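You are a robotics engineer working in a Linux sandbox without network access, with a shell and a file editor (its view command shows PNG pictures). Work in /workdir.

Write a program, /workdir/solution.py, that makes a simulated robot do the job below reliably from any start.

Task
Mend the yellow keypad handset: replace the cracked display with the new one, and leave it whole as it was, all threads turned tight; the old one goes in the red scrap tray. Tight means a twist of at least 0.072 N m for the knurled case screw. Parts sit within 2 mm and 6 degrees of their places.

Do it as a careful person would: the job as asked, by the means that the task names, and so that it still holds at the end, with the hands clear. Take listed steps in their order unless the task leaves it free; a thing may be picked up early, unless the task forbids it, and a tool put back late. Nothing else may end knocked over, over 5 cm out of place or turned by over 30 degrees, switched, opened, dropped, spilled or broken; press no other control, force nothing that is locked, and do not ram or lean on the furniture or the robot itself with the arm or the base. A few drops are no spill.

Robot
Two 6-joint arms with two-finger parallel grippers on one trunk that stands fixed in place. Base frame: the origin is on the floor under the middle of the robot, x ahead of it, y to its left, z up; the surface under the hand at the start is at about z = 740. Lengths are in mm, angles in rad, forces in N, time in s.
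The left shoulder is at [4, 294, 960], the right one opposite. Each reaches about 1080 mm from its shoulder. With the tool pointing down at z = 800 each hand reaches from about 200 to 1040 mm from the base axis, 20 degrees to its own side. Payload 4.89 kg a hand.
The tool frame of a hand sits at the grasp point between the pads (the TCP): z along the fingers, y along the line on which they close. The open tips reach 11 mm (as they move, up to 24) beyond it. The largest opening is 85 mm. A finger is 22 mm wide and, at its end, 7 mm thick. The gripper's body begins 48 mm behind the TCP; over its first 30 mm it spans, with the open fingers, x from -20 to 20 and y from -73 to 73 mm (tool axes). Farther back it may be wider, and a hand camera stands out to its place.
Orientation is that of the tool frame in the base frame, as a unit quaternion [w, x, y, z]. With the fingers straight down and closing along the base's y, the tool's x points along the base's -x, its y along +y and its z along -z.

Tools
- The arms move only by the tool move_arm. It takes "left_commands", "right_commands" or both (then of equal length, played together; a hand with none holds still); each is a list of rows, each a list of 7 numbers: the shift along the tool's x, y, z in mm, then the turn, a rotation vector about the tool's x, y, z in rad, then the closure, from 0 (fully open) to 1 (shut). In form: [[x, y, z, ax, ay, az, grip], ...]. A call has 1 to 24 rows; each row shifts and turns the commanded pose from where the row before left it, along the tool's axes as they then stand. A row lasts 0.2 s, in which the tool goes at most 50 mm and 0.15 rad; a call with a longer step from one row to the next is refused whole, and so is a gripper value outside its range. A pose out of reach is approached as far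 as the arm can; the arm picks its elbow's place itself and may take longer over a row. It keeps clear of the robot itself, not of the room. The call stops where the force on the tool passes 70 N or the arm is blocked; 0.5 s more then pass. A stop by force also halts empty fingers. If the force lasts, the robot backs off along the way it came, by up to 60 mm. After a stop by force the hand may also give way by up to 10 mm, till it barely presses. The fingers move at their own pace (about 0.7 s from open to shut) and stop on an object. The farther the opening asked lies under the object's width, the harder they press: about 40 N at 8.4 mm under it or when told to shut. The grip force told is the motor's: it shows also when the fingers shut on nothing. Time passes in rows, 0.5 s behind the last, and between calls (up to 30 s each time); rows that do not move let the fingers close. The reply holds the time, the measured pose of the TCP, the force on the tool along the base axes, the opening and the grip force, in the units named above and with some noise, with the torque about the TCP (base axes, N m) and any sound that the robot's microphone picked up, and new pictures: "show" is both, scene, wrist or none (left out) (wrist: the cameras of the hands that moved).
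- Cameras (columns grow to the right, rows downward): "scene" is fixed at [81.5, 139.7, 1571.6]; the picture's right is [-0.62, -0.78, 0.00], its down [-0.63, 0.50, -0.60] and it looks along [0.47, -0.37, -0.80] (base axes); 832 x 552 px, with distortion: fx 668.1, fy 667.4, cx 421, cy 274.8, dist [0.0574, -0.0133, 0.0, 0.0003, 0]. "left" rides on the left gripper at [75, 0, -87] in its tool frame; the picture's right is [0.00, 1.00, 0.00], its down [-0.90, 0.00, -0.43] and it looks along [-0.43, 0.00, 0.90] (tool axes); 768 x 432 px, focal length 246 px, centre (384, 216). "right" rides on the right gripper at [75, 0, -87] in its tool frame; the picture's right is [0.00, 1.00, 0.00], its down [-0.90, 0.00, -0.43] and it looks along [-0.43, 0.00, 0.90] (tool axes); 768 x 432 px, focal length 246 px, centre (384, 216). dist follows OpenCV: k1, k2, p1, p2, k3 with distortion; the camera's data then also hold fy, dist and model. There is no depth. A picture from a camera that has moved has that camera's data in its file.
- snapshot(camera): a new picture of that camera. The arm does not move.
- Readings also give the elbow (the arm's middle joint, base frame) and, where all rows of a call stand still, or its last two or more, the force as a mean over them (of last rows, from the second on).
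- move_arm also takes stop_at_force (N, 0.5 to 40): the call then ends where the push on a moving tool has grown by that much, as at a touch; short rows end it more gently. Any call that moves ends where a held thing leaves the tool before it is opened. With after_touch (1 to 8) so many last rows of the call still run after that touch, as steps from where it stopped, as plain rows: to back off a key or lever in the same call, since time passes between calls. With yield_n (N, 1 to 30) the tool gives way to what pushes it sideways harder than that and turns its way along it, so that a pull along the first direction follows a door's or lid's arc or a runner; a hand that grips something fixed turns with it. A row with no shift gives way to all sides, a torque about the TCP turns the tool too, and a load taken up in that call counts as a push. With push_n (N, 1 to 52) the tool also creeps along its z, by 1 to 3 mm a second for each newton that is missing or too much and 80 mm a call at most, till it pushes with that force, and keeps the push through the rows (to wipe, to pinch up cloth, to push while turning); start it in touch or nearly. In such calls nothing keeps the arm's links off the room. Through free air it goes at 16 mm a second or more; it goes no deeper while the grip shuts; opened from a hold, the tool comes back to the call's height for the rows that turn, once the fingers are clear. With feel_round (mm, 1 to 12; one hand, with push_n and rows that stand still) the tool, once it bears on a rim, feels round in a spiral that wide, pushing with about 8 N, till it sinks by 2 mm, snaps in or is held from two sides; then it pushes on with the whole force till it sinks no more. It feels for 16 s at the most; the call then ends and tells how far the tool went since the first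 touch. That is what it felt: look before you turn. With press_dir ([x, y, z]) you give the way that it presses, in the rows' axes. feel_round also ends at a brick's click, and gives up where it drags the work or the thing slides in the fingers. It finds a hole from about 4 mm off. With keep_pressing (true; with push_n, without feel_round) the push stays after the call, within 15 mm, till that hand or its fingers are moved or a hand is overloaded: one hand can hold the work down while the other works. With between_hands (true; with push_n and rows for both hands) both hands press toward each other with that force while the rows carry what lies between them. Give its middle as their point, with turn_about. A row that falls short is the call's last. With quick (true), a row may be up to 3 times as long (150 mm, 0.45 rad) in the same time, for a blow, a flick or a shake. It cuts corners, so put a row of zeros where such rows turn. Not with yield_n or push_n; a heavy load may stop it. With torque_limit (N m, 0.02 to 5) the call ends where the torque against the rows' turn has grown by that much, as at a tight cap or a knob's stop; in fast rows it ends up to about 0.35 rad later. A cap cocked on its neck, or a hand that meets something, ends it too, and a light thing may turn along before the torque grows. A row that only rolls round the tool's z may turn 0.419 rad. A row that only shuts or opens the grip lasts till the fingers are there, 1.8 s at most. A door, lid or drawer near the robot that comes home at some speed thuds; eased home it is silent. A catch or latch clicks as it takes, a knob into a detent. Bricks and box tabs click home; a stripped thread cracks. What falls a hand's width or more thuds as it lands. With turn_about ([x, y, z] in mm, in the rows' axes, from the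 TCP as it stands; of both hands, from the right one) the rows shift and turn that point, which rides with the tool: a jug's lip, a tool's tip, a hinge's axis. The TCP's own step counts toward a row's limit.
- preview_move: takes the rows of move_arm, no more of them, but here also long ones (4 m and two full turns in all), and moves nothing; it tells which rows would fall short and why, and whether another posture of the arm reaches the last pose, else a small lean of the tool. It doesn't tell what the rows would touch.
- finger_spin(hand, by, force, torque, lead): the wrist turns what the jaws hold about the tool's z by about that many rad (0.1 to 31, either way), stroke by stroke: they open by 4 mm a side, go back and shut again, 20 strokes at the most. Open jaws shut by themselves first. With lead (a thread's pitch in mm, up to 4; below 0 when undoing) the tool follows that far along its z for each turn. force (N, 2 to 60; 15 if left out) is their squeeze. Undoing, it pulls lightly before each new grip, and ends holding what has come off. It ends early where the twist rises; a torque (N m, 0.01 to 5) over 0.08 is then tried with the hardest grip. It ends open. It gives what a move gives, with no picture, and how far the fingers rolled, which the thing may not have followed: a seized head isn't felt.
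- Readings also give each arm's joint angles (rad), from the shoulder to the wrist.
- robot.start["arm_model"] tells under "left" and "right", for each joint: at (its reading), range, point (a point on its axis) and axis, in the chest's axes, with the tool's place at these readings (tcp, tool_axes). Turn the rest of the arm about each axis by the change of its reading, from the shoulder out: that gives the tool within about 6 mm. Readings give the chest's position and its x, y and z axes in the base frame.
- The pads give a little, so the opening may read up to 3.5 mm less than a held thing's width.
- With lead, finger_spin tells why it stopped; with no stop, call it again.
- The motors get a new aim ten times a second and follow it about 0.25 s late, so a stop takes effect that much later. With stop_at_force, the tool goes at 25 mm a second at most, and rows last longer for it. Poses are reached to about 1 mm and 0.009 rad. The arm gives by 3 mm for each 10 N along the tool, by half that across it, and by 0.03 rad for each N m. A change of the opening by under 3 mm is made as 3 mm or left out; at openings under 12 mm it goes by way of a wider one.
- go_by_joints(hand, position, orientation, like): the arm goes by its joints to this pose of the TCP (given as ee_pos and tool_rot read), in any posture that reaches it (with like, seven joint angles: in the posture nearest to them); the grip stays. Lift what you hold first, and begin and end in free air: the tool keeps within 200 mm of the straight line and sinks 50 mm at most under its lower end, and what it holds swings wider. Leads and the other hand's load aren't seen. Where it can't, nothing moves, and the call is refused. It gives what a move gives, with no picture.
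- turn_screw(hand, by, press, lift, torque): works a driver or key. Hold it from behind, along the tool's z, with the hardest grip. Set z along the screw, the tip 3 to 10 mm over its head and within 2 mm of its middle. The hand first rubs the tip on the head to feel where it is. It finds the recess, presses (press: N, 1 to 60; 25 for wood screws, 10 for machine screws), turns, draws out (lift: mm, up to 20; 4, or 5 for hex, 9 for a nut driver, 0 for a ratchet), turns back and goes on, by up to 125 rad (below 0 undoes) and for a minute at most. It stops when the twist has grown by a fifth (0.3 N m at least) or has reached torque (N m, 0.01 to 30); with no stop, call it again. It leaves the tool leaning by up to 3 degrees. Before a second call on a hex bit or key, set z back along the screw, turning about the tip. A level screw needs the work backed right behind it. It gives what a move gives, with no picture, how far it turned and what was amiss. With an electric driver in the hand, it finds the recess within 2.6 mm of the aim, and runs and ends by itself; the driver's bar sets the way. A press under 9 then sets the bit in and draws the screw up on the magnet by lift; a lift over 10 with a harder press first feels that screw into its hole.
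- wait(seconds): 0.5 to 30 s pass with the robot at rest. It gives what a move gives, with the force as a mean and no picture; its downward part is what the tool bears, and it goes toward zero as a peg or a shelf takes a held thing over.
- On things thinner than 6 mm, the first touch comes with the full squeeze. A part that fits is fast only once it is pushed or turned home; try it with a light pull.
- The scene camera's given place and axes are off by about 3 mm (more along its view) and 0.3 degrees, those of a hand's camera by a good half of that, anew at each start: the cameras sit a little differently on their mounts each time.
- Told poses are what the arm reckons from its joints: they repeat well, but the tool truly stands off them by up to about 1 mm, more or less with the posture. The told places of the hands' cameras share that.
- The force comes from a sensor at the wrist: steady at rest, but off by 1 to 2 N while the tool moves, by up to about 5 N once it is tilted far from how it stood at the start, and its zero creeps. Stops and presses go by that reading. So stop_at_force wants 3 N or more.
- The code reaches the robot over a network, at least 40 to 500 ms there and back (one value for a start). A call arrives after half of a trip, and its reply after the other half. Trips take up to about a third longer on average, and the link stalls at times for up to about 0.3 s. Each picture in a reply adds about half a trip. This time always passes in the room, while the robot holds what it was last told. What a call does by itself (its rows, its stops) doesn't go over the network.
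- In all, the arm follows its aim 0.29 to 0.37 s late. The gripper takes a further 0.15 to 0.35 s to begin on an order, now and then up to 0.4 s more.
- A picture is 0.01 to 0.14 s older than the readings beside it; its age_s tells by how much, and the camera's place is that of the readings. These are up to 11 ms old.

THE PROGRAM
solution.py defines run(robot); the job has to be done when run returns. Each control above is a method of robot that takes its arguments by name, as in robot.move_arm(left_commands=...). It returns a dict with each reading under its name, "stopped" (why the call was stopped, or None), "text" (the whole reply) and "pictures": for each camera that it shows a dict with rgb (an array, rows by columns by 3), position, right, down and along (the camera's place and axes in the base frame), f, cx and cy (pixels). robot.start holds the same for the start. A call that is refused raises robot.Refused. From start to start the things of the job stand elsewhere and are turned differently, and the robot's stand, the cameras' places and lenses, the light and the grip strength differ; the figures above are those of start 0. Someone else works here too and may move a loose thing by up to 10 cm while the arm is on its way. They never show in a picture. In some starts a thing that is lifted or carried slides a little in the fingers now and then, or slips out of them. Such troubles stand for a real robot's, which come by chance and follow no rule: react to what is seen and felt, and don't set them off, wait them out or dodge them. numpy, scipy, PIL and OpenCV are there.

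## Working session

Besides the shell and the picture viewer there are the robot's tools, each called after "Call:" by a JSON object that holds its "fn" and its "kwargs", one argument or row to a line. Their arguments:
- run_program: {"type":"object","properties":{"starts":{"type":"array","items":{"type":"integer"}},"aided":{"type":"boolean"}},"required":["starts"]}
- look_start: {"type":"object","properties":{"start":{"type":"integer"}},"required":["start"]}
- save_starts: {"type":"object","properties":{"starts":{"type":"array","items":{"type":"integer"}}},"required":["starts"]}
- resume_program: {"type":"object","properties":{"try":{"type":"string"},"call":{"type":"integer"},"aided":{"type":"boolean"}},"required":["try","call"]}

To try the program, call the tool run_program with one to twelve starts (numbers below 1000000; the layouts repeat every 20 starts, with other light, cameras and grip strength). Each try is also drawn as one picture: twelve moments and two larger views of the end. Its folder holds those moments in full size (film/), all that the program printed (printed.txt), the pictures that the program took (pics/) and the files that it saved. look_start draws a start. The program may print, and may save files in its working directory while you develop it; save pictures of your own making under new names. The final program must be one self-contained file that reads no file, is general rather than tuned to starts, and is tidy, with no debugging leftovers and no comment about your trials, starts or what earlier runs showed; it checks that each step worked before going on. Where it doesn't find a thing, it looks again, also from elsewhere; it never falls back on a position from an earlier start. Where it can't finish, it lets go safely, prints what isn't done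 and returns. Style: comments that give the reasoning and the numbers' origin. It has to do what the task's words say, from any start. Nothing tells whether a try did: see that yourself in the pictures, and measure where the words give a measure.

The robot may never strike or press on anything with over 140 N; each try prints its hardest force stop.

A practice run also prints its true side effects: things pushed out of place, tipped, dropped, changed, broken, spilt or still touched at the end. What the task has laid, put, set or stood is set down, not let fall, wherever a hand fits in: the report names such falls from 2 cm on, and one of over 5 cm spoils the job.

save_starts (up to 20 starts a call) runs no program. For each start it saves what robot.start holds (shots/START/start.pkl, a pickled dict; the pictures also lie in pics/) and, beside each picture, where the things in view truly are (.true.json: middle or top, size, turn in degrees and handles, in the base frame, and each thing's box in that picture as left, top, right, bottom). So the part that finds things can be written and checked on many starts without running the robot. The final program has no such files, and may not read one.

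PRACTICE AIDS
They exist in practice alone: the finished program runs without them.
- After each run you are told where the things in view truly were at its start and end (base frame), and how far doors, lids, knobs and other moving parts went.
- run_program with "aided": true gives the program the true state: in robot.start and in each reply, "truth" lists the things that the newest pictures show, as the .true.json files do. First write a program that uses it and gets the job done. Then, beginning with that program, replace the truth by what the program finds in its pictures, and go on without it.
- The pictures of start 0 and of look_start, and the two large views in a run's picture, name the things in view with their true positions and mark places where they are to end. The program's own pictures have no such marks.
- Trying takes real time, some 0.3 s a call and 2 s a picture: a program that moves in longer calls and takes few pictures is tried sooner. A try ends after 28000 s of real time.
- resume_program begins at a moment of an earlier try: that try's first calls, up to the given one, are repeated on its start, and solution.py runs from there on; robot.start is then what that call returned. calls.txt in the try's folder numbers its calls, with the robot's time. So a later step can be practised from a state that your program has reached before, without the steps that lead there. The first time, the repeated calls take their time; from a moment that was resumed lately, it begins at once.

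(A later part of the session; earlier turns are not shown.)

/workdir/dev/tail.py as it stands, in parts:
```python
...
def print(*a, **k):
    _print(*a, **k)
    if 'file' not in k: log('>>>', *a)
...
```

View /tmp/ends060.png

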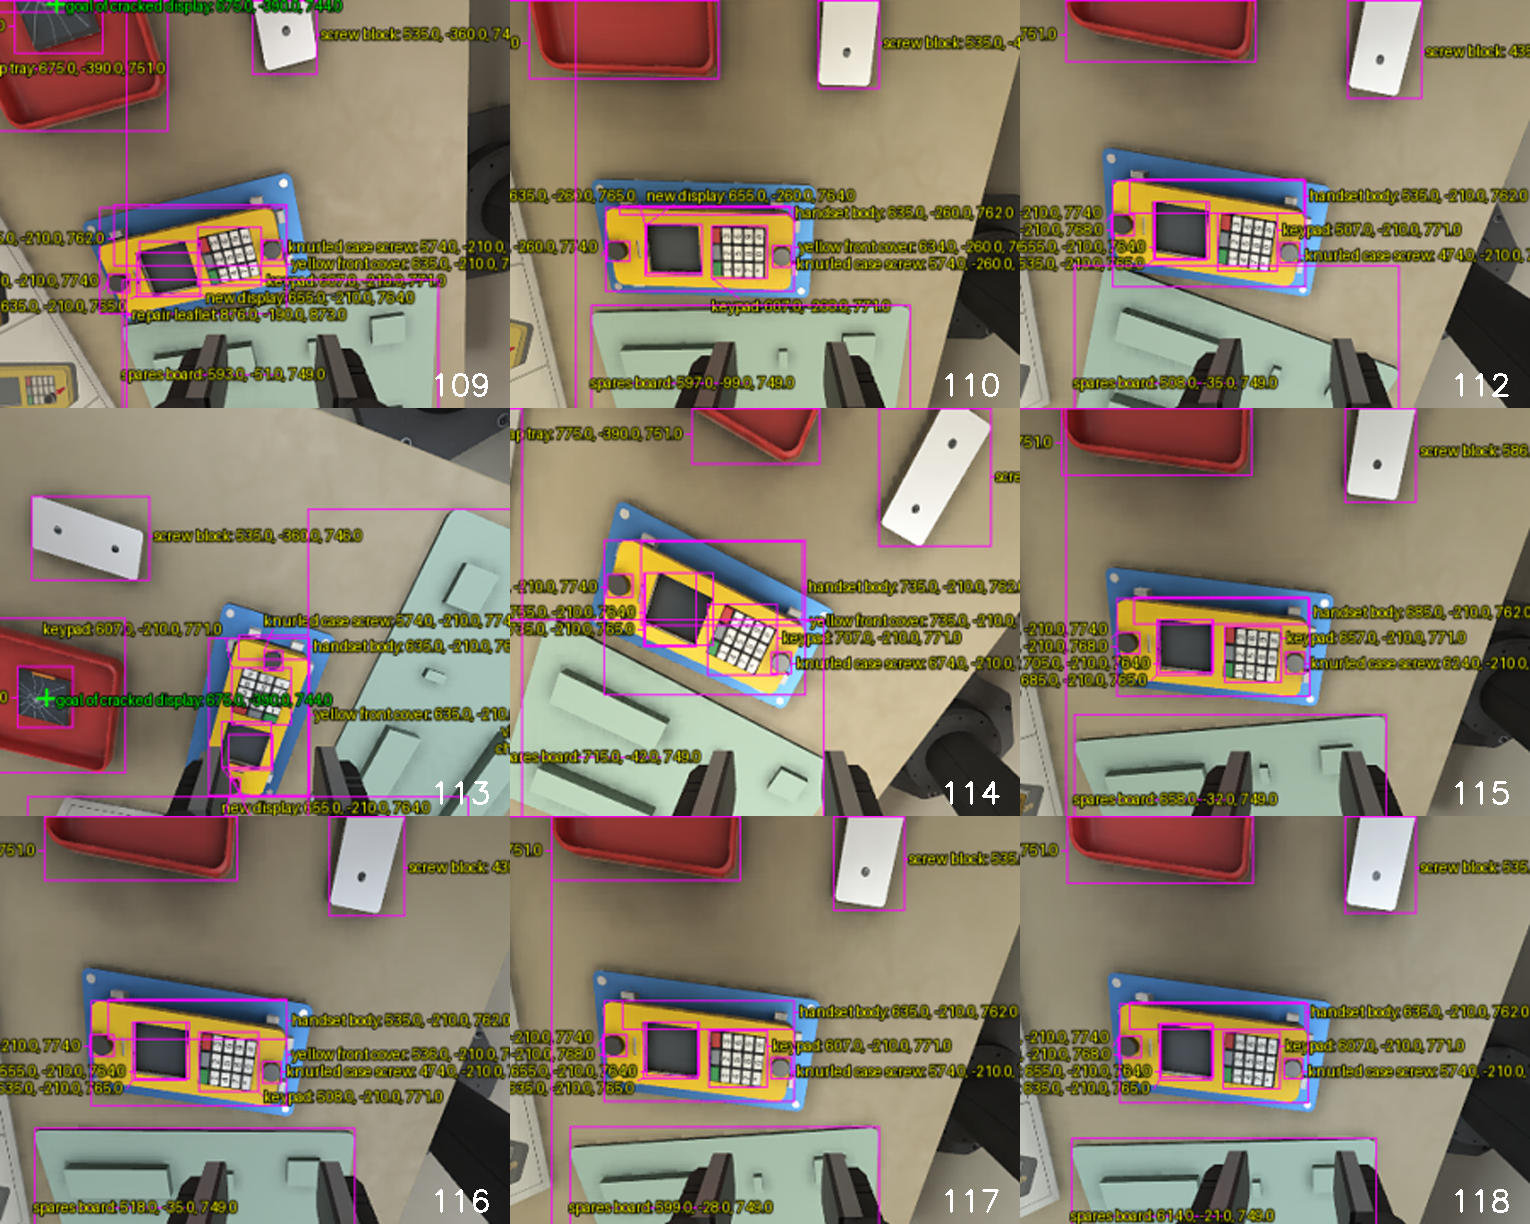

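Call:
{"fn": "run_program", "kwargs": {
  "starts": [121,122,123,124,125,126,127,128]
}}

```text
start 121: the program ran to its end; ended at 531 s after 233 calls; force stops 0; side effects: none; picture: runs/061_start121/film.png
truly, at the start (base frame, mm): new display middle [600.0, -132.0, 754.0], turned -94.0 degrees; display retainer middle [735.0, -260.0, 765.0], turned -90.0 degrees; keypad middle [707.0, -260.0, 771.0], turned -90.0 degrees; yellow front cover middle [735.0, -260.0, 768.0], turned -90.0 degrees; knurled case screw middle [674.0, -260.0, 774.0], turned -90.0 degrees; knurled case screw middle [796.0, -260.0, 774.0], turned -90.0 degrees; cracked display middle [755.0, -260.0, 764.0], turned -90.0 degrees; red scrap tray top [775.0, -440.0, 744.0], turned -90.0 degrees; zoom camera middle [670.0, 109.0, 754.0], turned -90.0 degrees; processor shield middle [615.0, 109.0, 754.0], turned -90.0 degrees; wide camera middle [670.0, 161.0, 754.0], turned -90.0 degrees; vibration motor middle [615.0, 161.0, 755.0], turned -90.0 degrees; spares board middle [704.0, -79.0, 749.0], turned -94.0 degrees; lens ring middle [725.0, 161.0, 754.0], turned -90.0 degrees; module bracket middle [790.0, 109.0, 754.0], turned -90.0 degrees; module parts board middle [710.0, 187.0, 748.0], turned -90.0 degrees
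truly, at the end (base frame, mm): new display middle [755.0, -260.0, 764.0], turned -91.0 degrees; display retainer middle [735.0, -260.0, 765.0], turned -90.0 degrees; keypad middle [707.0, -260.0, 771.0], turned -90.0 degrees; yellow front cover middle [735.0, -260.0, 768.0], turned -90.0 degrees; knurled case screw middle [674.0, -260.0, 774.0], turned -127.0 degrees; knurled case screw middle [796.0, -260.0, 774.0], turned -171.0 degrees; cracked display middle [775.0, -440.0, 746.0], turned -90.0 degrees; red scrap tray top [775.0, -440.0, 744.0], turned -90.0 degrees; handset body middle [735.0, -260.0, 762.0], turned -90.0 degrees; screw block middle [635.0, -410.0, 746.0], turned -90.0 degrees; spares board middle [704.0, -79.0, 749.0], turned -94.0 degrees; red scrap tray middle [775.0, -440.0, 751.0], turned -90.0 degrees; repair leaflet middle [972.0, -263.0, 873.0], turned -91.0 degrees; speaker module middle [615.0, 265.0, 755.0], turned -90.0 degrees; charging port module middle [615.0, 213.0, 755.0], turned -90.0 degrees; vibration motor middle [615.0, 161.0, 755.0], turned -90.0 degrees
done: find and measure the handset
done: find spares board, screw block and scrap tray
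done: take out the case screws
done: lift off cover and retainer
done: put the cracked display in the scrap tray
done: fit the new display
done: put back retainer, keypad and earpiece
done: put back the cover
lower screw: twist 0.107 N m after 32.5 rad
lower screw: head -0.0 mm against before
upper screw: twist 0.114 N m after 32.2 rad
upper screw: head -0.0 mm against before
lower screw: twist 0.122 N m after 1.0 rad
done: turn the case screws tight

start 122: the program ran to its end; ended at 570 s after 226 calls; force stops 0; side effects: none; picture: runs/061_start122/film.png
truly, at the start (base frame, mm): new display middle [560.0, -123.0, 754.0], turned -88.0 degrees; display retainer middle [685.0, -260.0, 765.0], turned -90.0 degrees; keypad middle [657.0, -260.0, 771.0], turned -90.0 degrees; yellow front cover middle [685.0, -260.0, 768.0], turned -90.0 degrees; knurled case screw middle [624.0, -260.0, 774.0], turned -90.0 degrees; knurled case screw middle [746.0, -260.0, 774.0], turned -90.0 degrees; cracked display middle [705.0, -260.0, 764.0], turned -90.0 degrees; red scrap tray top [725.0, -440.0, 744.0], turned -90.0 degrees; processor shield middle [565.0, 109.0, 754.0], turned -90.0 degrees; zoom camera middle [620.0, 109.0, 754.0], turned -90.0 degrees; vibration motor middle [565.0, 161.0, 755.0], turned -90.0 degrees; screw block middle [585.0, -410.0, 746.0], turned -90.0 degrees; wide camera middle [620.0, 161.0, 754.0], turned -90.0 degrees; lens ring middle [675.0, 161.0, 754.0], turned -90.0 degrees; spares board middle [658.0, -59.0, 749.0], turned -88.0 degrees; charging port module middle [565.0, 213.0, 755.0], turned -90.0 degrees
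truly, at the end (base frame, mm): new display middle [705.0, -260.0, 764.0], turned -90.0 degrees; display retainer middle [685.0, -260.0, 765.0], turned -91.0 degrees; keypad middle [657.0, -260.0, 771.0], turned -91.0 degrees; yellow front cover middle [685.0, -260.0, 768.0], turned -90.0 degrees; knurled case screw middle [624.0, -260.0, 774.0], turned -128.0 degrees; knurled case screw middle [746.0, -260.0, 774.0], turned -125.0 degrees; cracked display middle [725.0, -440.0, 746.0], turned -90.0 degrees; red scrap tray top [725.0, -440.0, 744.0], turned -90.0 degrees; handset body middle [685.0, -260.0, 762.0], turned -90.0 degrees; screw block middle [585.0, -410.0, 746.0], turned -90.0 degrees; red scrap tray middle [725.0, -440.0, 751.0], turned -90.0 degrees; spares board middle [658.0, -59.0, 749.0], turned -88.0 degrees; speaker module middle [565.0, 265.0, 755.0], turned -90.0 degrees; repair leaflet middle [939.0, -292.0, 873.0], turned -87.0 degrees; charging port module middle [565.0, 213.0, 755.0], turned -90.0 degrees; radio shield middle [620.0, 265.0, 754.0], turned -90.0 degrees
done: find and measure the handset
done: find spares board, screw block and scrap tray
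done: take out the case screws
done: lift off cover and retainer
done: put the cracked display in the scrap tray
done: fit the new display
done: put back retainer, keypad and earpiece
done: put back the cover
lower screw: twist 0.100 N m after 32.2 rad
lower screw: head -0.1 mm against before
upper screw: twist 0.106 N m after 32.2 rad
upper screw: head -0.2 mm against before
lower screw: twist 0.110 N m after 1.0 rad
done: turn the case screws tight

start 123: the program ran to its end; ended at 539 s after 238 calls; force stops 0; side effects: none; picture: runs/061_start123/film.png
truly, at the start (base frame, mm): new display middle [506.0, -93.0, 754.0], turned -80.0 degrees; display retainer middle [635.0, -210.0, 765.0], turned -90.0 degrees; keypad middle [607.0, -210.0, 771.0], turned -90.0 degrees; yellow front cover middle [635.0, -210.0, 768.0], turned -90.0 degrees; knurled case screw middle [574.0, -210.0, 774.0], turned -90.0 degrees; knurled case screw middle [696.0, -210.0, 774.0], turned -90.0 degrees; cracked display middle [655.0, -210.0, 764.0], turned -90.0 degrees; red scrap tray top [675.0, -390.0, 744.0], turned -90.0 degrees; screw block middle [535.0, -360.0, 746.0], turned -90.0 degrees; spares board middle [593.0, -16.0, 749.0], turned -80.0 degrees; zoom camera middle [570.0, 159.0, 754.0], turned -90.0 degrees; processor shield middle [515.0, 159.0, 754.0], turned -90.0 degrees; module bracket middle [690.0, 159.0, 754.0], turned -90.0 degrees; wide camera middle [570.0, 211.0, 754.0], turned -90.0 degrees; vibration motor middle [515.0, 211.0, 755.0], turned -90.0 degrees; lens ring middle [625.0, 211.0, 754.0], turned -90.0 degrees
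truly, at the end (base frame, mm): new display middle [655.0, -210.0, 764.0], turned -90.0 degrees; display retainer middle [635.0, -210.0, 765.0], turned -90.0 degrees; keypad middle [607.0, -210.0, 771.0], turned -90.0 degrees; yellow front cover middle [635.0, -210.0, 768.0], turned -90.0 degrees; knurled case screw middle [574.0, -210.0, 774.0], turned -141.0 degrees; knurled case screw middle [696.0, -210.0, 774.0], turned -130.0 degrees; cracked display middle [675.0, -390.0, 746.0], turned -90.0 degrees; red scrap tray top [675.0, -390.0, 744.0], turned -90.0 degrees; handset body middle [635.0, -210.0, 762.0], turned -90.0 degrees; screw block middle [535.0, -360.0, 746.0], turned -90.0 degrees; spares board middle [593.0, -16.0, 749.0], turned -80.0 degrees; red scrap tray middle [675.0, -390.0, 751.0], turned -90.0 degrees; speaker module middle [515.0, 315.0, 755.0], turned -90.0 degrees; charging port module middle [515.0, 263.0, 755.0], turned -90.0 degrees; vibration motor middle [515.0, 211.0, 755.0], turned -90.0 degrees; radio shield middle [570.0, 315.0, 754.0], turned -90.0 degrees
done: find and measure the handset
done: find spares board, screw block and scrap tray
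done: take out the case screws
done: lift off cover and retainer
done: put the cracked display in the scrap tray
done: fit the new display
done: put back retainer, keypad and earpiece
done: put back the cover
lower screw: twist 0.097 N m after 33.6 rad
lower screw: head +0.0 mm against before
upper screw: twist 0.107 N m after 32.2 rad
upper screw: head -0.2 mm against before
lower screw: twist 0.115 N m after 1.0 rad
done: turn the case screws tight

start 124: the program ran to its end; ended at 569 s after 222 calls; force stops 0; side effects: none; picture: runs/061_start124/film.png
truly, at the start (base frame, mm): new display middle [496.0, -48.0, 754.0], turned -97.0 degrees; display retainer middle [635.0, -210.0, 765.0], turned -90.0 degrees; keypad middle [607.0, -210.0, 771.0], turned -90.0 degrees; yellow front cover middle [635.0, -210.0, 768.0], turned -90.0 degrees; knurled case screw middle [574.0, -210.0, 774.0], turned -90.0 degrees; knurled case screw middle [696.0, -210.0, 774.0], turned -90.0 degrees; cracked display middle [655.0, -210.0, 764.0], turned -90.0 degrees; red scrap tray top [675.0, -390.0, 744.0], turned -90.0 degrees; spares board middle [603.0, -1.0, 749.0], turned -97.0 degrees; zoom camera middle [570.0, 159.0, 754.0], turned -90.0 degrees; processor shield middle [515.0, 159.0, 754.0], turned -90.0 degrees; wide camera middle [570.0, 211.0, 754.0], turned -90.0 degrees; module bracket middle [690.0, 159.0, 754.0], turned -90.0 degrees; vibration motor middle [515.0, 211.0, 755.0], turned -90.0 degrees; screw block middle [535.0, -360.0, 746.0], turned -90.0 degrees; lens ring middle [625.0, 211.0, 754.0], turned -90.0 degrees
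truly, at the end (base frame, mm): new display middle [655.0, -210.0, 764.0], turned -90.0 degrees; display retainer middle [635.0, -210.0, 765.0], turned -90.0 degrees; keypad middle [607.0, -210.0, 771.0], turned -90.0 degrees; yellow front cover middle [635.0, -210.0, 768.0], turned -90.0 degrees; knurled case screw middle [574.0, -210.0, 774.0], turned -148.0 degrees; knurled case screw middle [696.0, -210.0, 774.0], turned -145.0 degrees; cracked display middle [675.0, -390.0, 746.0], turned -90.0 degrees; red scrap tray top [675.0, -390.0, 744.0], turned -90.0 degrees; handset body middle [635.0, -210.0, 762.0], turned -90.0 degrees; screw block middle [535.0, -360.0, 746.0], turned -90.0 degrees; red scrap tray middle [675.0, -390.0, 751.0], turned -90.0 degrees; spares board middle [603.0, -1.0, 749.0], turned -97.0 degrees; speaker module middle [515.0, 315.0, 755.0], turned -90.0 degrees; charging port module middle [515.0, 263.0, 755.0], turned -90.0 degrees; vibration motor middle [515.0, 211.0, 755.0], turned -90.0 degrees; repair leaflet middle [884.0, -159.0, 873.0], turned -87.0 degrees
done: find and measure the handset
done: find spares board, screw block and scrap tray
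done: take out the case screws
done: lift off cover and retainer
done: put the cracked display in the scrap tray
done: fit the new display
done: put back retainer, keypad and earpiece
done: put back the cover
lower screw: twist 0.123 N m after 32.2 rad
lower screw: head -0.1 mm against before
upper screw: twist 0.098 N m after 31.8 rad
upper screw: head -0.1 mm against before
lower screw: twist 0.108 N m after 1.4 rad
done: turn the case screws tight

start 125: the program ran to its end; ended at 611 s after 265 calls; force stops 0; side effects: kp screw0 on the floor; picture: runs/061_start125/film.png
truly, at the start (base frame, mm): new display middle [484.0, -98.0, 754.0], turned -90.0 degrees; display retainer middle [635.0, -210.0, 765.0], turned -90.0 degrees; keypad middle [607.0, -210.0, 771.0], turned -90.0 degrees; yellow front cover middle [635.0, -210.0, 768.0], turned -90.0 degrees; knurled case screw middle [574.0, -210.0, 774.0], turned -90.0 degrees; knurled case screw middle [696.0, -210.0, 774.0], turned -90.0 degrees; cracked display middle [655.0, -210.0, 764.0], turned -90.0 degrees; red scrap tray top [675.0, -390.0, 744.0], turned -90.0 degrees; screw block middle [535.0, -360.0, 746.0], turned -90.0 degrees; zoom camera middle [570.0, 159.0, 754.0], turned -90.0 degrees; processor shield middle [515.0, 159.0, 754.0], turned -90.0 degrees; spares board middle [584.0, -38.0, 749.0], turned -90.0 degrees; wide camera middle [570.0, 211.0, 754.0], turned -90.0 degrees; vibration motor middle [515.0, 211.0, 755.0], turned -90.0 degrees; module bracket middle [690.0, 159.0, 754.0], turned -90.0 degrees; lens ring middle [625.0, 211.0, 754.0], turned -90.0 degrees
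truly, at the end (base frame, mm): new display middle [655.0, -210.0, 764.0], turned -90.0 degrees; display retainer middle [635.0, -210.0, 765.0], turned -90.0 degrees; keypad middle [607.0, -210.0, 771.0], turned -90.0 degrees; yellow front cover middle [635.0, -210.0, 768.0], turned -90.0 degrees; knurled case screw middle [227.0, -352.0, 5.0], turned -30.0 degrees; knurled case screw middle [534.0, -340.0, 753.0], turned -35.0 degrees; cracked display middle [675.0, -390.0, 746.0], turned -90.0 degrees; red scrap tray top [675.0, -390.0, 744.0], turned -90.0 degrees; red scrap tray middle [675.0, -390.0, 751.0], turned -90.0 degrees; screw block middle [535.0, -360.0, 746.0], turned -90.0 degrees; handset body middle [635.0, -210.0, 762.0], turned -90.0 degrees; repair leaflet middle [877.0, -307.0, 873.0], turned -90.0 degrees; speaker module middle [515.0, 315.0, 755.0], turned -90.0 degrees; charging port module middle [515.0, 263.0, 755.0], turned -90.0 degrees; vibration motor middle [515.0, 211.0, 755.0], turned -90.0 degrees; radio shield middle [570.0, 315.0, 754.0], turned -90.0 degrees
done: find and measure the handset
done: find spares board, screw block and scrap tray
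done: take out the case screws
done: lift off cover and retainer
done: put the cracked display in the scrap tray
done: fit the new display
done: put back retainer, keypad and earpiece
done: put back the cover
lower screw: it does not stand in its hole
stopped: the fingers cannot get at the lower screw. Not done: turn the case screws tight

start 126: the program ran to its end; ended at 558 s after 256 calls; force stops 0; side effects: none; picture: runs/061_start126/film.png
truly, at the start (base frame, mm): new display middle [491.0, -154.0, 754.0], turned -95.0 degrees; display retainer middle [635.0, -310.0, 765.0], turned -90.0 degrees; keypad middle [607.0, -310.0, 771.0], turned -90.0 degrees; yellow front cover middle [635.0, -310.0, 768.0], turned -90.0 degrees; knurled case screw middle [574.0, -310.0, 774.0], turned -90.0 degrees; knurled case screw middle [696.0, -310.0, 774.0], turned -90.0 degrees; cracked display middle [655.0, -310.0, 764.0], turned -90.0 degrees; red scrap tray top [675.0, -490.0, 744.0], turned -90.0 degrees; zoom camera middle [570.0, 59.0, 754.0], turned -90.0 degrees; processor shield middle [515.0, 59.0, 754.0], turned -90.0 degrees; wide camera middle [570.0, 111.0, 754.0], turned -90.0 degrees; vibration motor middle [515.0, 111.0, 755.0], turned -90.0 degrees; lens ring middle [625.0, 111.0, 754.0], turned -90.0 degrees; screw block middle [535.0, -460.0, 746.0], turned -90.0 degrees; module bracket middle [690.0, 59.0, 754.0], turned -90.0 degrees; spares board middle [596.0, -102.0, 749.0], turned -95.0 degrees
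truly, at the end (base frame, mm): new display middle [655.0, -310.0, 764.0], turned -90.0 degrees; display retainer middle [635.0, -310.0, 765.0], turned -90.0 degrees; keypad middle [607.0, -310.0, 771.0], turned -90.0 degrees; yellow front cover middle [635.0, -310.0, 768.0], turned -90.0 degrees; knurled case screw middle [574.0, -310.0, 774.0], turned -125.0 degrees; knurled case screw middle [696.0, -310.0, 774.0], turned -124.0 degrees; cracked display middle [675.0, -490.0, 746.0], turned -90.0 degrees; red scrap tray top [675.0, -490.0, 744.0], turned -90.0 degrees; handset body middle [635.0, -310.0, 762.0], turned -90.0 degrees; screw block middle [536.0, -461.0, 746.0], turned -91.0 degrees; red scrap tray middle [675.0, -490.0, 751.0], turned -90.0 degrees; spares board middle [596.0, -102.0, 749.0], turned -95.0 degrees; repair leaflet middle [865.0, -270.0, 873.0], turned -91.0 degrees; speaker module middle [515.0, 215.0, 755.0], turned -90.0 degrees; radio shield middle [570.0, 215.0, 754.0], turned -90.0 degrees; charging port module middle [515.0, 163.0, 755.0], turned -90.0 degrees
done: find and measure the handset
done: find spares board, screw block and scrap tray
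done: take out the case screws
done: lift off cover and retainer
done: put the cracked display in the scrap tray
done: fit the new display
done: put back retainer, keypad and earpiece
done: put back the cover
lower screw: twist 0.112 N m after 32.2 rad
lower screw: head +0.0 mm against before
upper screw: it has slid in the fingers
upper screw: twist 0.111 N m after 32.2 rad
upper screw: head +0.0 mm against before
lower screw: twist 0.100 N m after 1.4 rad
done: turn the case screws tight

start 127: the program ran to its end; ended at 549 s after 229 calls; force stops 0; side effects: none; picture: runs/061_start127/film.png
truly, at the start (base frame, mm): new display middle [613.0, -115.0, 754.0], turned -85.0 degrees; display retainer middle [735.0, -260.0, 765.0], turned -90.0 degrees; keypad middle [707.0, -260.0, 771.0], turned -90.0 degrees; yellow front cover middle [735.0, -260.0, 768.0], turned -90.0 degrees; knurled case screw middle [674.0, -260.0, 774.0], turned -90.0 degrees; knurled case screw middle [796.0, -260.0, 774.0], turned -90.0 degrees; cracked display middle [755.0, -260.0, 764.0], turned -90.0 degrees; red scrap tray top [775.0, -440.0, 744.0], turned -90.0 degrees; processor shield middle [615.0, 109.0, 754.0], turned -90.0 degrees; zoom camera middle [670.0, 109.0, 754.0], turned -90.0 degrees; vibration motor middle [615.0, 161.0, 755.0], turned -90.0 degrees; wide camera middle [670.0, 161.0, 754.0], turned -90.0 degrees; screw block middle [635.0, -410.0, 746.0], turned -90.0 degrees; charging port module middle [615.0, 213.0, 755.0], turned -90.0 degrees; spares board middle [708.0, -47.0, 749.0], turned -85.0 degrees; lens ring middle [725.0, 161.0, 754.0], turned -90.0 degrees
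truly, at the end (base frame, mm): new display middle [755.0, -260.0, 764.0], turned -90.0 degrees; display retainer middle [735.0, -260.0, 765.0], turned -90.0 degrees; keypad middle [707.0, -260.0, 771.0], turned -90.0 degrees; yellow front cover middle [736.0, -260.0, 768.0], turned -90.0 degrees; knurled case screw middle [674.0, -260.0, 774.0], turned -128.0 degrees; knurled case screw middle [796.0, -260.0, 774.0], turned -127.0 degrees; cracked display middle [775.0, -440.0, 746.0], turned -90.0 degrees; red scrap tray top [775.0, -440.0, 744.0], turned -90.0 degrees; handset body middle [735.0, -260.0, 762.0], turned -90.0 degrees; screw block middle [635.0, -410.0, 746.0], turned -90.0 degrees; red scrap tray middle [775.0, -440.0, 751.0], turned -90.0 degrees; spares board middle [708.0, -47.0, 749.0], turned -85.0 degrees; repair leaflet middle [982.0, -279.0, 873.0], turned -92.0 degrees; speaker module middle [615.0, 265.0, 755.0], turned -90.0 degrees; charging port module middle [615.0, 213.0, 755.0], turned -90.0 degrees; vibration motor middle [615.0, 161.0, 755.0], turned -90.0 degrees
done: find and measure the handset
done: find spares board, screw block and scrap tray
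done: take out the case screws
done: lift off cover and retainer
done: put the cracked display in the scrap tray
done: fit the new display
done: put back retainer, keypad and earpiece
done: put back the cover
lower screw: twist 0.115 N m after 32.5 rad
lower screw: head +0.0 mm against before
upper screw: twist 0.094 N m after 32.2 rad
upper screw: head +0.1 mm against before
lower screw: twist 0.125 N m after 1.4 rad
done: turn the case screws tight

start 128: the program ran to its end; ended at 588 s after 224 calls; force stops 0; side effects: none; picture: runs/061_start128/film.png
truly, at the start (base frame, mm): new display middle [537.0, -51.0, 754.0], turned -90.0 degrees; display retainer middle [685.0, -210.0, 765.0], turned -90.0 degrees; keypad middle [657.0, -210.0, 771.0], turned -90.0 degrees; yellow front cover middle [685.0, -210.0, 768.0], turned -90.0 degrees; knurled case screw middle [624.0, -210.0, 774.0], turned -90.0 degrees; knurled case screw middle [746.0, -210.0, 774.0], turned -90.0 degrees; cracked display middle [705.0, -210.0, 764.0], turned -90.0 degrees; red scrap tray top [725.0, -390.0, 744.0], turned -90.0 degrees; processor shield middle [565.0, 159.0, 754.0], turned -90.0 degrees; screw block middle [585.0, -360.0, 746.0], turned -90.0 degrees; zoom camera middle [620.0, 159.0, 754.0], turned -90.0 degrees; spares board middle [636.0, 9.0, 749.0], turned -90.0 degrees; vibration motor middle [565.0, 211.0, 755.0], turned -90.0 degrees; wide camera middle [620.0, 211.0, 754.0], turned -90.0 degrees; lens ring middle [675.0, 211.0, 754.0], turned -90.0 degrees; charging port module middle [565.0, 263.0, 755.0], turned -90.0 degrees
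truly, at the end (base frame, mm): new display middle [705.0, -210.0, 764.0], turned -90.0 degrees; display retainer middle [685.0, -210.0, 765.0], turned -90.0 degrees; keypad middle [657.0, -210.0, 771.0], turned -90.0 degrees; yellow front cover middle [686.0, -210.0, 768.0], turned -90.0 degrees; knurled case screw middle [624.0, -210.0, 774.0], turned -142.0 degrees; knurled case screw middle [746.0, -210.0, 774.0], turned -140.0 degrees; cracked display middle [725.0, -390.0, 746.0], turned -90.0 degrees; red scrap tray top [725.0, -390.0, 744.0], turned -90.0 degrees; handset body middle [685.0, -210.0, 762.0], turned -90.0 degrees; screw block middle [585.0, -360.0, 746.0], turned -90.0 degrees; red scrap tray middle [725.0, -390.0, 751.0], turned -90.0 degrees; spares board middle [636.0, 9.0, 749.0], turned -90.0 degrees; repair leaflet middle [915.0, -230.0, 873.0], turned -86.0 degrees; speaker module middle [565.0, 315.0, 755.0], turned -90.0 degrees; charging port module middle [565.0, 263.0, 755.0], turned -90.0 degrees; vibration motor middle [565.0, 211.0, 755.0], turned -90.0 degrees
done: find and measure the handset
done: find spares board, screw block and scrap tray
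done: take out the case screws
done: lift off cover and retainer
done: put the cracked display in the scrap tray
done: fit the new display
done: put back retainer, keypad and earpiece
done: put back the cover
lower screw: twist 0.097 N m after 32.2 rad
lower screw: head +0.0 mm against before
upper screw: twist 0.102 N m after 32.2 rad
upper screw: head +0.1 mm against before
lower screw: twist 0.102 N m after 1.0 rad
done: turn the case screws tight
```

```bash
cd /workdir && ls runs/061_start125 && ls runs/061_start125/pics | grep png | tr '\n' ' ' && echo && grep -n snapshot runs/061_start125/calls.txt | awk '{print $1,$2}' | tr '\n' ';' && sed -n 140,185p runs/061_start125/calls.txt; ls runs/061_start125/film
```

```text
calls.txt
film
film.png
pics
printed.txt
solution.py
000_left.png 000_right.png 000_scene.png 004_right.png 007_right.png 009_right.png 012_right.png 019_right.png 022_right.png 044_right.png 054_right.png 057_right.png 078_right.png 088_right.png 090_right.png 097_right.png 103_right.png 105_right.png 112_right.png 117_right.png 119_right.png 125_right.png 131_right.png 133_right.png 139_right.png 144_right.png 146_right.png 152_right.png 157_right.png 159_right.png 162_right.png 164_right.png 169_right.png 175_right.png 177_right.png 179_right.png 185_right.png 188_right.png 191_right.png 194_right.png 196_right.png 198_right.png 200_right.png 202_right.png 205_right.png 207_right.png 209_right.png 211_right.png 213_right.png 215_right.png 218_right.png 220_right.png 222_right.png 224_right.png 226_right.png 228_right.png 231_right.png 233_right.png 235_right.png 237_right.png 239_right.png 241_right.png 244_right.png 246_right.png 248_right.png 250_right.png 252_right.png 254_right.png 257_right.png 259_right.png 261_right.png 263_right.png 265_right.png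 267_right.png 269_right.png 272_right.png 274_right.png 276_right.png 278_right.png 280_right.png 282_right.png 285_right.png 287_right.png 289_right.png 291_right.png 293_right.png 295_right.png 297_right.png 300_right.png 302_right.png 304_right.png 306_right.png 
3:3 5.4;5:5 12.4;7:7 15.8;9:9 18.3;14:14 29.9;16:16 38.1;31:31 98.5;39:39 113.3;41:41 117.1;56:56 179.0;64:64 193.8;66:66 197.5;72:72 208.2;77:77 218.2;79:79 221.9;85:85 232.1;90:90 240.8;92:92 243.6;97:97 253.8;102:102 263.1;104:104 267.0;109:109 276.8;114:114 284.5;116:116 287.6;121:121 296.5;126:126 305.0;128:128 307.7;130:130 310.9;132:132 315.2;137:137 325.0;142:142 334.4;144:144 338.4;146:146 340.3;151:151 353.0;154:154 357.2;157:157 364.1;159:159 367.4;161:161 369.9;163:163 377.4;165:165 380.7;167:167 383.2;169:169 390.6;171:171 393.9;173:173 396.4;175:175 405.0;177:177 408.3;179:179 410.8;181:181 419.3;183:183 422.6;185:185 425.1;187:187 434.5;189:189 437.9;191:191 440.3;193:193 446.9;195:195 450.2;197:197 452.7;199:199 461.7;201:201 465.0;203:203 467.4;205:205 473.9;207:207 477.3;209:209 479.8;211:211 488.4;213:213 491.7;215:215 494.2;217:217 501.4;219:219 504.7;221:221 507.2;223:223 514.8;225:225 518.0;227:227 520.5;229:229 527.6;231:231 530.9;233:233 533.3;235:235 540.6;237:237 543.9;239:239 546.3;241:241 554.8;243:243 558.0;245:245 560.5;247:247 567.4;249:249 570.6;251:251 573.1;253:253 583.0;255:255 586.3;257:257 588.8;259:259 597.1;261:261 600.4;263:263 602.9;140 331.3 s move_arm
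141 334.2 s move_arm
142 334.4 s snapshot
143 338.1 s move_arm
144 338.4 s snapshot
145 340.0 s move_arm
146 340.3 s snapshot
147 342.4 s move_arm
148 343.9 s move_arm
149 347.8 s move_arm
150 352.7 s move_arm
151 353.0 s snapshot
152 354.7 s move_arm
153 357.0 s move_arm
154 357.2 s snapshot
155 359.0 s move_arm
156 363.9 s move_arm
157 364.1 s snapshot
158 367.1 s move_arm
159 367.4 s snapshot
160 369.6 s move_arm
161 369.9 s snapshot
162 377.2 s move_arm
163 377.4 s snapshot
164 380.5 s move_arm
165 380.7 s snapshot
166 382.9 s move_arm
167 383.2 s snapshot
168 390.4 s move_arm
169 390.6 s snapshot
170 393.7 s move_arm
171 393.9 s snapshot
172 396.1 s move_arm
173 396.4 s snapshot
174 404.7 s move_arm
175 405.0 s snapshot
176 408.0 s move_arm
177 408.3 s snapshot
178 410.6 s move_arm
179 410.8 s snapshot
180 419.1 s move_arm
181 419.3 s snapshot
182 422.4 s move_arm
183 422.6 s snapshot
184 424.8 s move_arm
185 425.1 s snapshot
00_0s.png
01_24s.png
02_55s.png
03_92s.png
04_117s.png
05_153s.png
06_194s.png
07_246s.png
08_311s.png
09_390s.png
10_501s.png
11_611s.png
```

View /workdir/runs/061_start125/film.png

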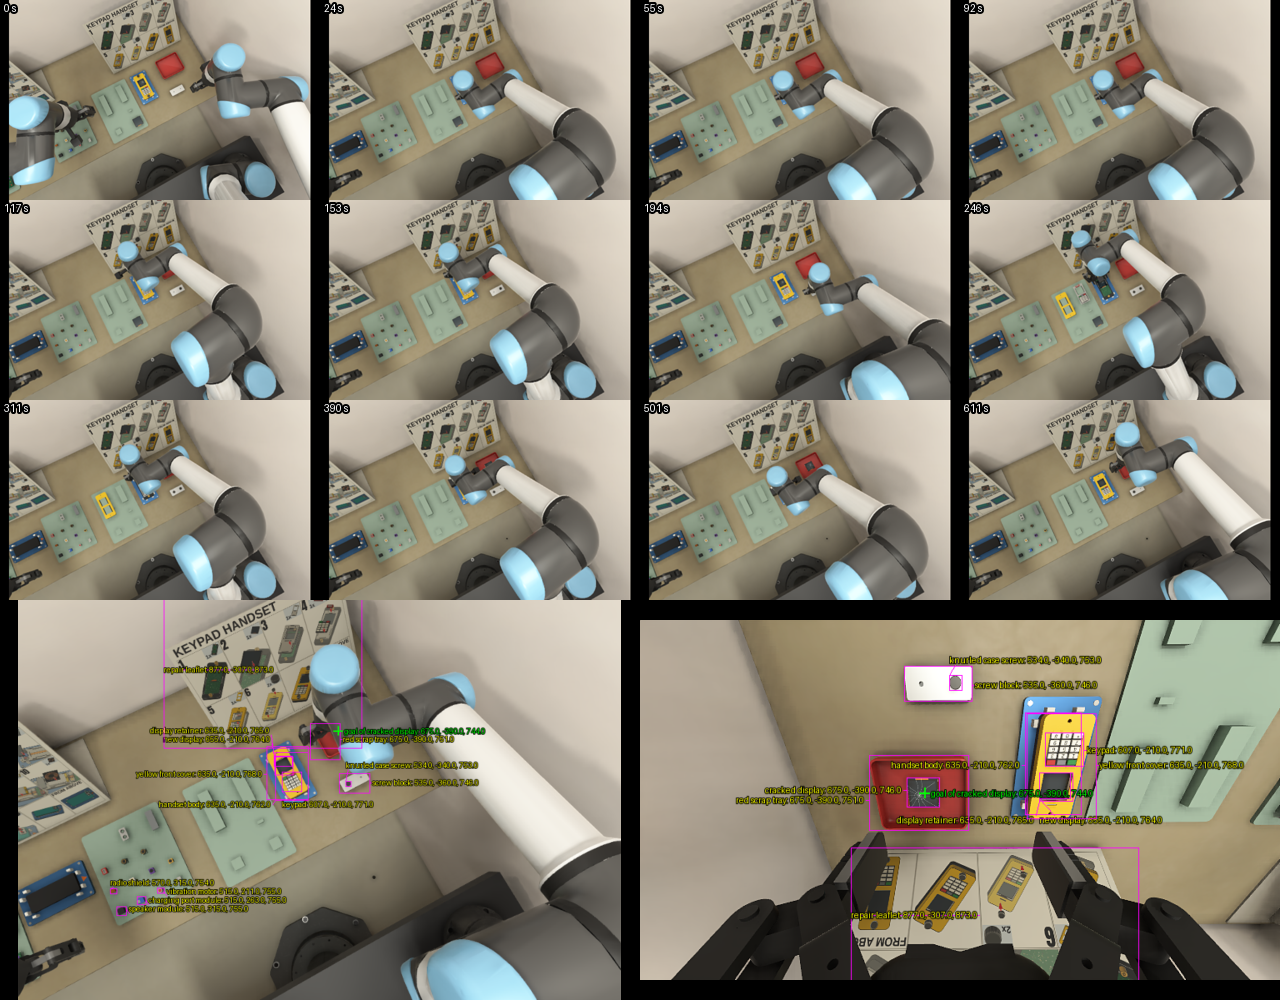

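```bash
cd /workdir && python -c "
import cv2,numpy as np
def crop(f): return cv2.resize(cv2.imread(f)[200:300,320:450],None,fx=5,fy=5,interpolation=cv2.INTER_CUBIC)
def after(s,k):
    import glob,os
    P=sorted(glob.glob(f'runs/061_start{s}/pics/*_right.png'))[1:]
    return P[k]
a=[crop(f'runs/061_start125/pics/{n}_right.png') for n in (179,185,188)]
b=[crop(after(123,k)) for k in (32,33,34)]
print([after(123,k) for k in (32,33,34)])
cv2.imwrite('/tmp/v125.png',np.vstack([np.hstack(a),np.hstack(b)]))"; cat runs/061_start125/pics/185_right.json; echo; cat runs/061_start125/pics/188_right.json; ls dev src; cat dev/mkdev.py
```

```text
['runs/061_start123/pics/182_right.png', 'runs/061_start123/pics/188_right.png', 'runs/061_start123/pics/194_right.png']
{"position": [573.4, -136.7, 900.2], "right": [1.0, 0.0094, 0.0004], "down": [0.0084, -0.9021, 0.4316], "along": [0.0044, -0.4316, -0.9021], "f": 245.5, "cx": 384.0, "cy": 216.0, "age_s": 0.041}
{"position": [573.2, -135.5, 900.1], "right": [1.0, 0.0071, -0.0005], "down": [0.0065, -0.9018, 0.4319], "along": [0.0027, -0.432, -0.9018], "f": 245.5, "cx": 384.0, "cy": 216.0, "age_s": 0.028}dev:
around.sh
b1.py
b2.py
b3.py
b4.py
b5.py
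base.py
bundle.py
data.py
ds_screw.py
e1.py
e2.py
e3.py
e4.py
e5.py
e6.py
e7.py
e8.py
fallen.py
insp.py
mk.py
mkdev.py
mkfinal.py
mkx.py
mont.py
mount0.npy
mount9.npy
resc.sh
show.sh
t1.py
t_clip.py
t_grips.py
t_lean.py
t_pose2.py
t_screw.py
t_shape.py
t_shape2.py
tail.py
vis.py
x1.py
x_bias.py
x_check.py
x_drops.py
x_inject.py
x_lean.py
x_prev.py
x_reach.py
x_rel.py
x_rework.py
x_shift.py
x_tight.py
xh.py

src:
hand.py
job.py
lost.py
models.py
things.py
vision.py
"""python dev/mkdev.py [run call [laststep]] [extra.py]"""
import sys,subprocess,glob,pickle
a=sys.argv[1:]; extra=[x for x in a if x.endswith('.py')]; a=[x for x in a if not x.endswith('.py')]
t=open('/workdir/dev/tail.py').read()
if a:
    f=glob.glob(f'/workdir/runs/{a[0]}/**/state_{a[1]}.pkl',recursive=True)[0]
    t=t.replace('RESUME = None',f'RESUME = ({a[0]!r}, {a[1]}, {a[2] if len(a)>2 else None})\nSTATE = {open(f,"rb").read()!r}')
open('/tmp/tail.py','w').write(t)
subprocess.run(['python','dev/mk.py','src/vision.py','src/models.py','src/lost.py','src/hand.py','src/things.py','src/job.py','/tmp/tail.py',*extra],cwd='/workdir')
```

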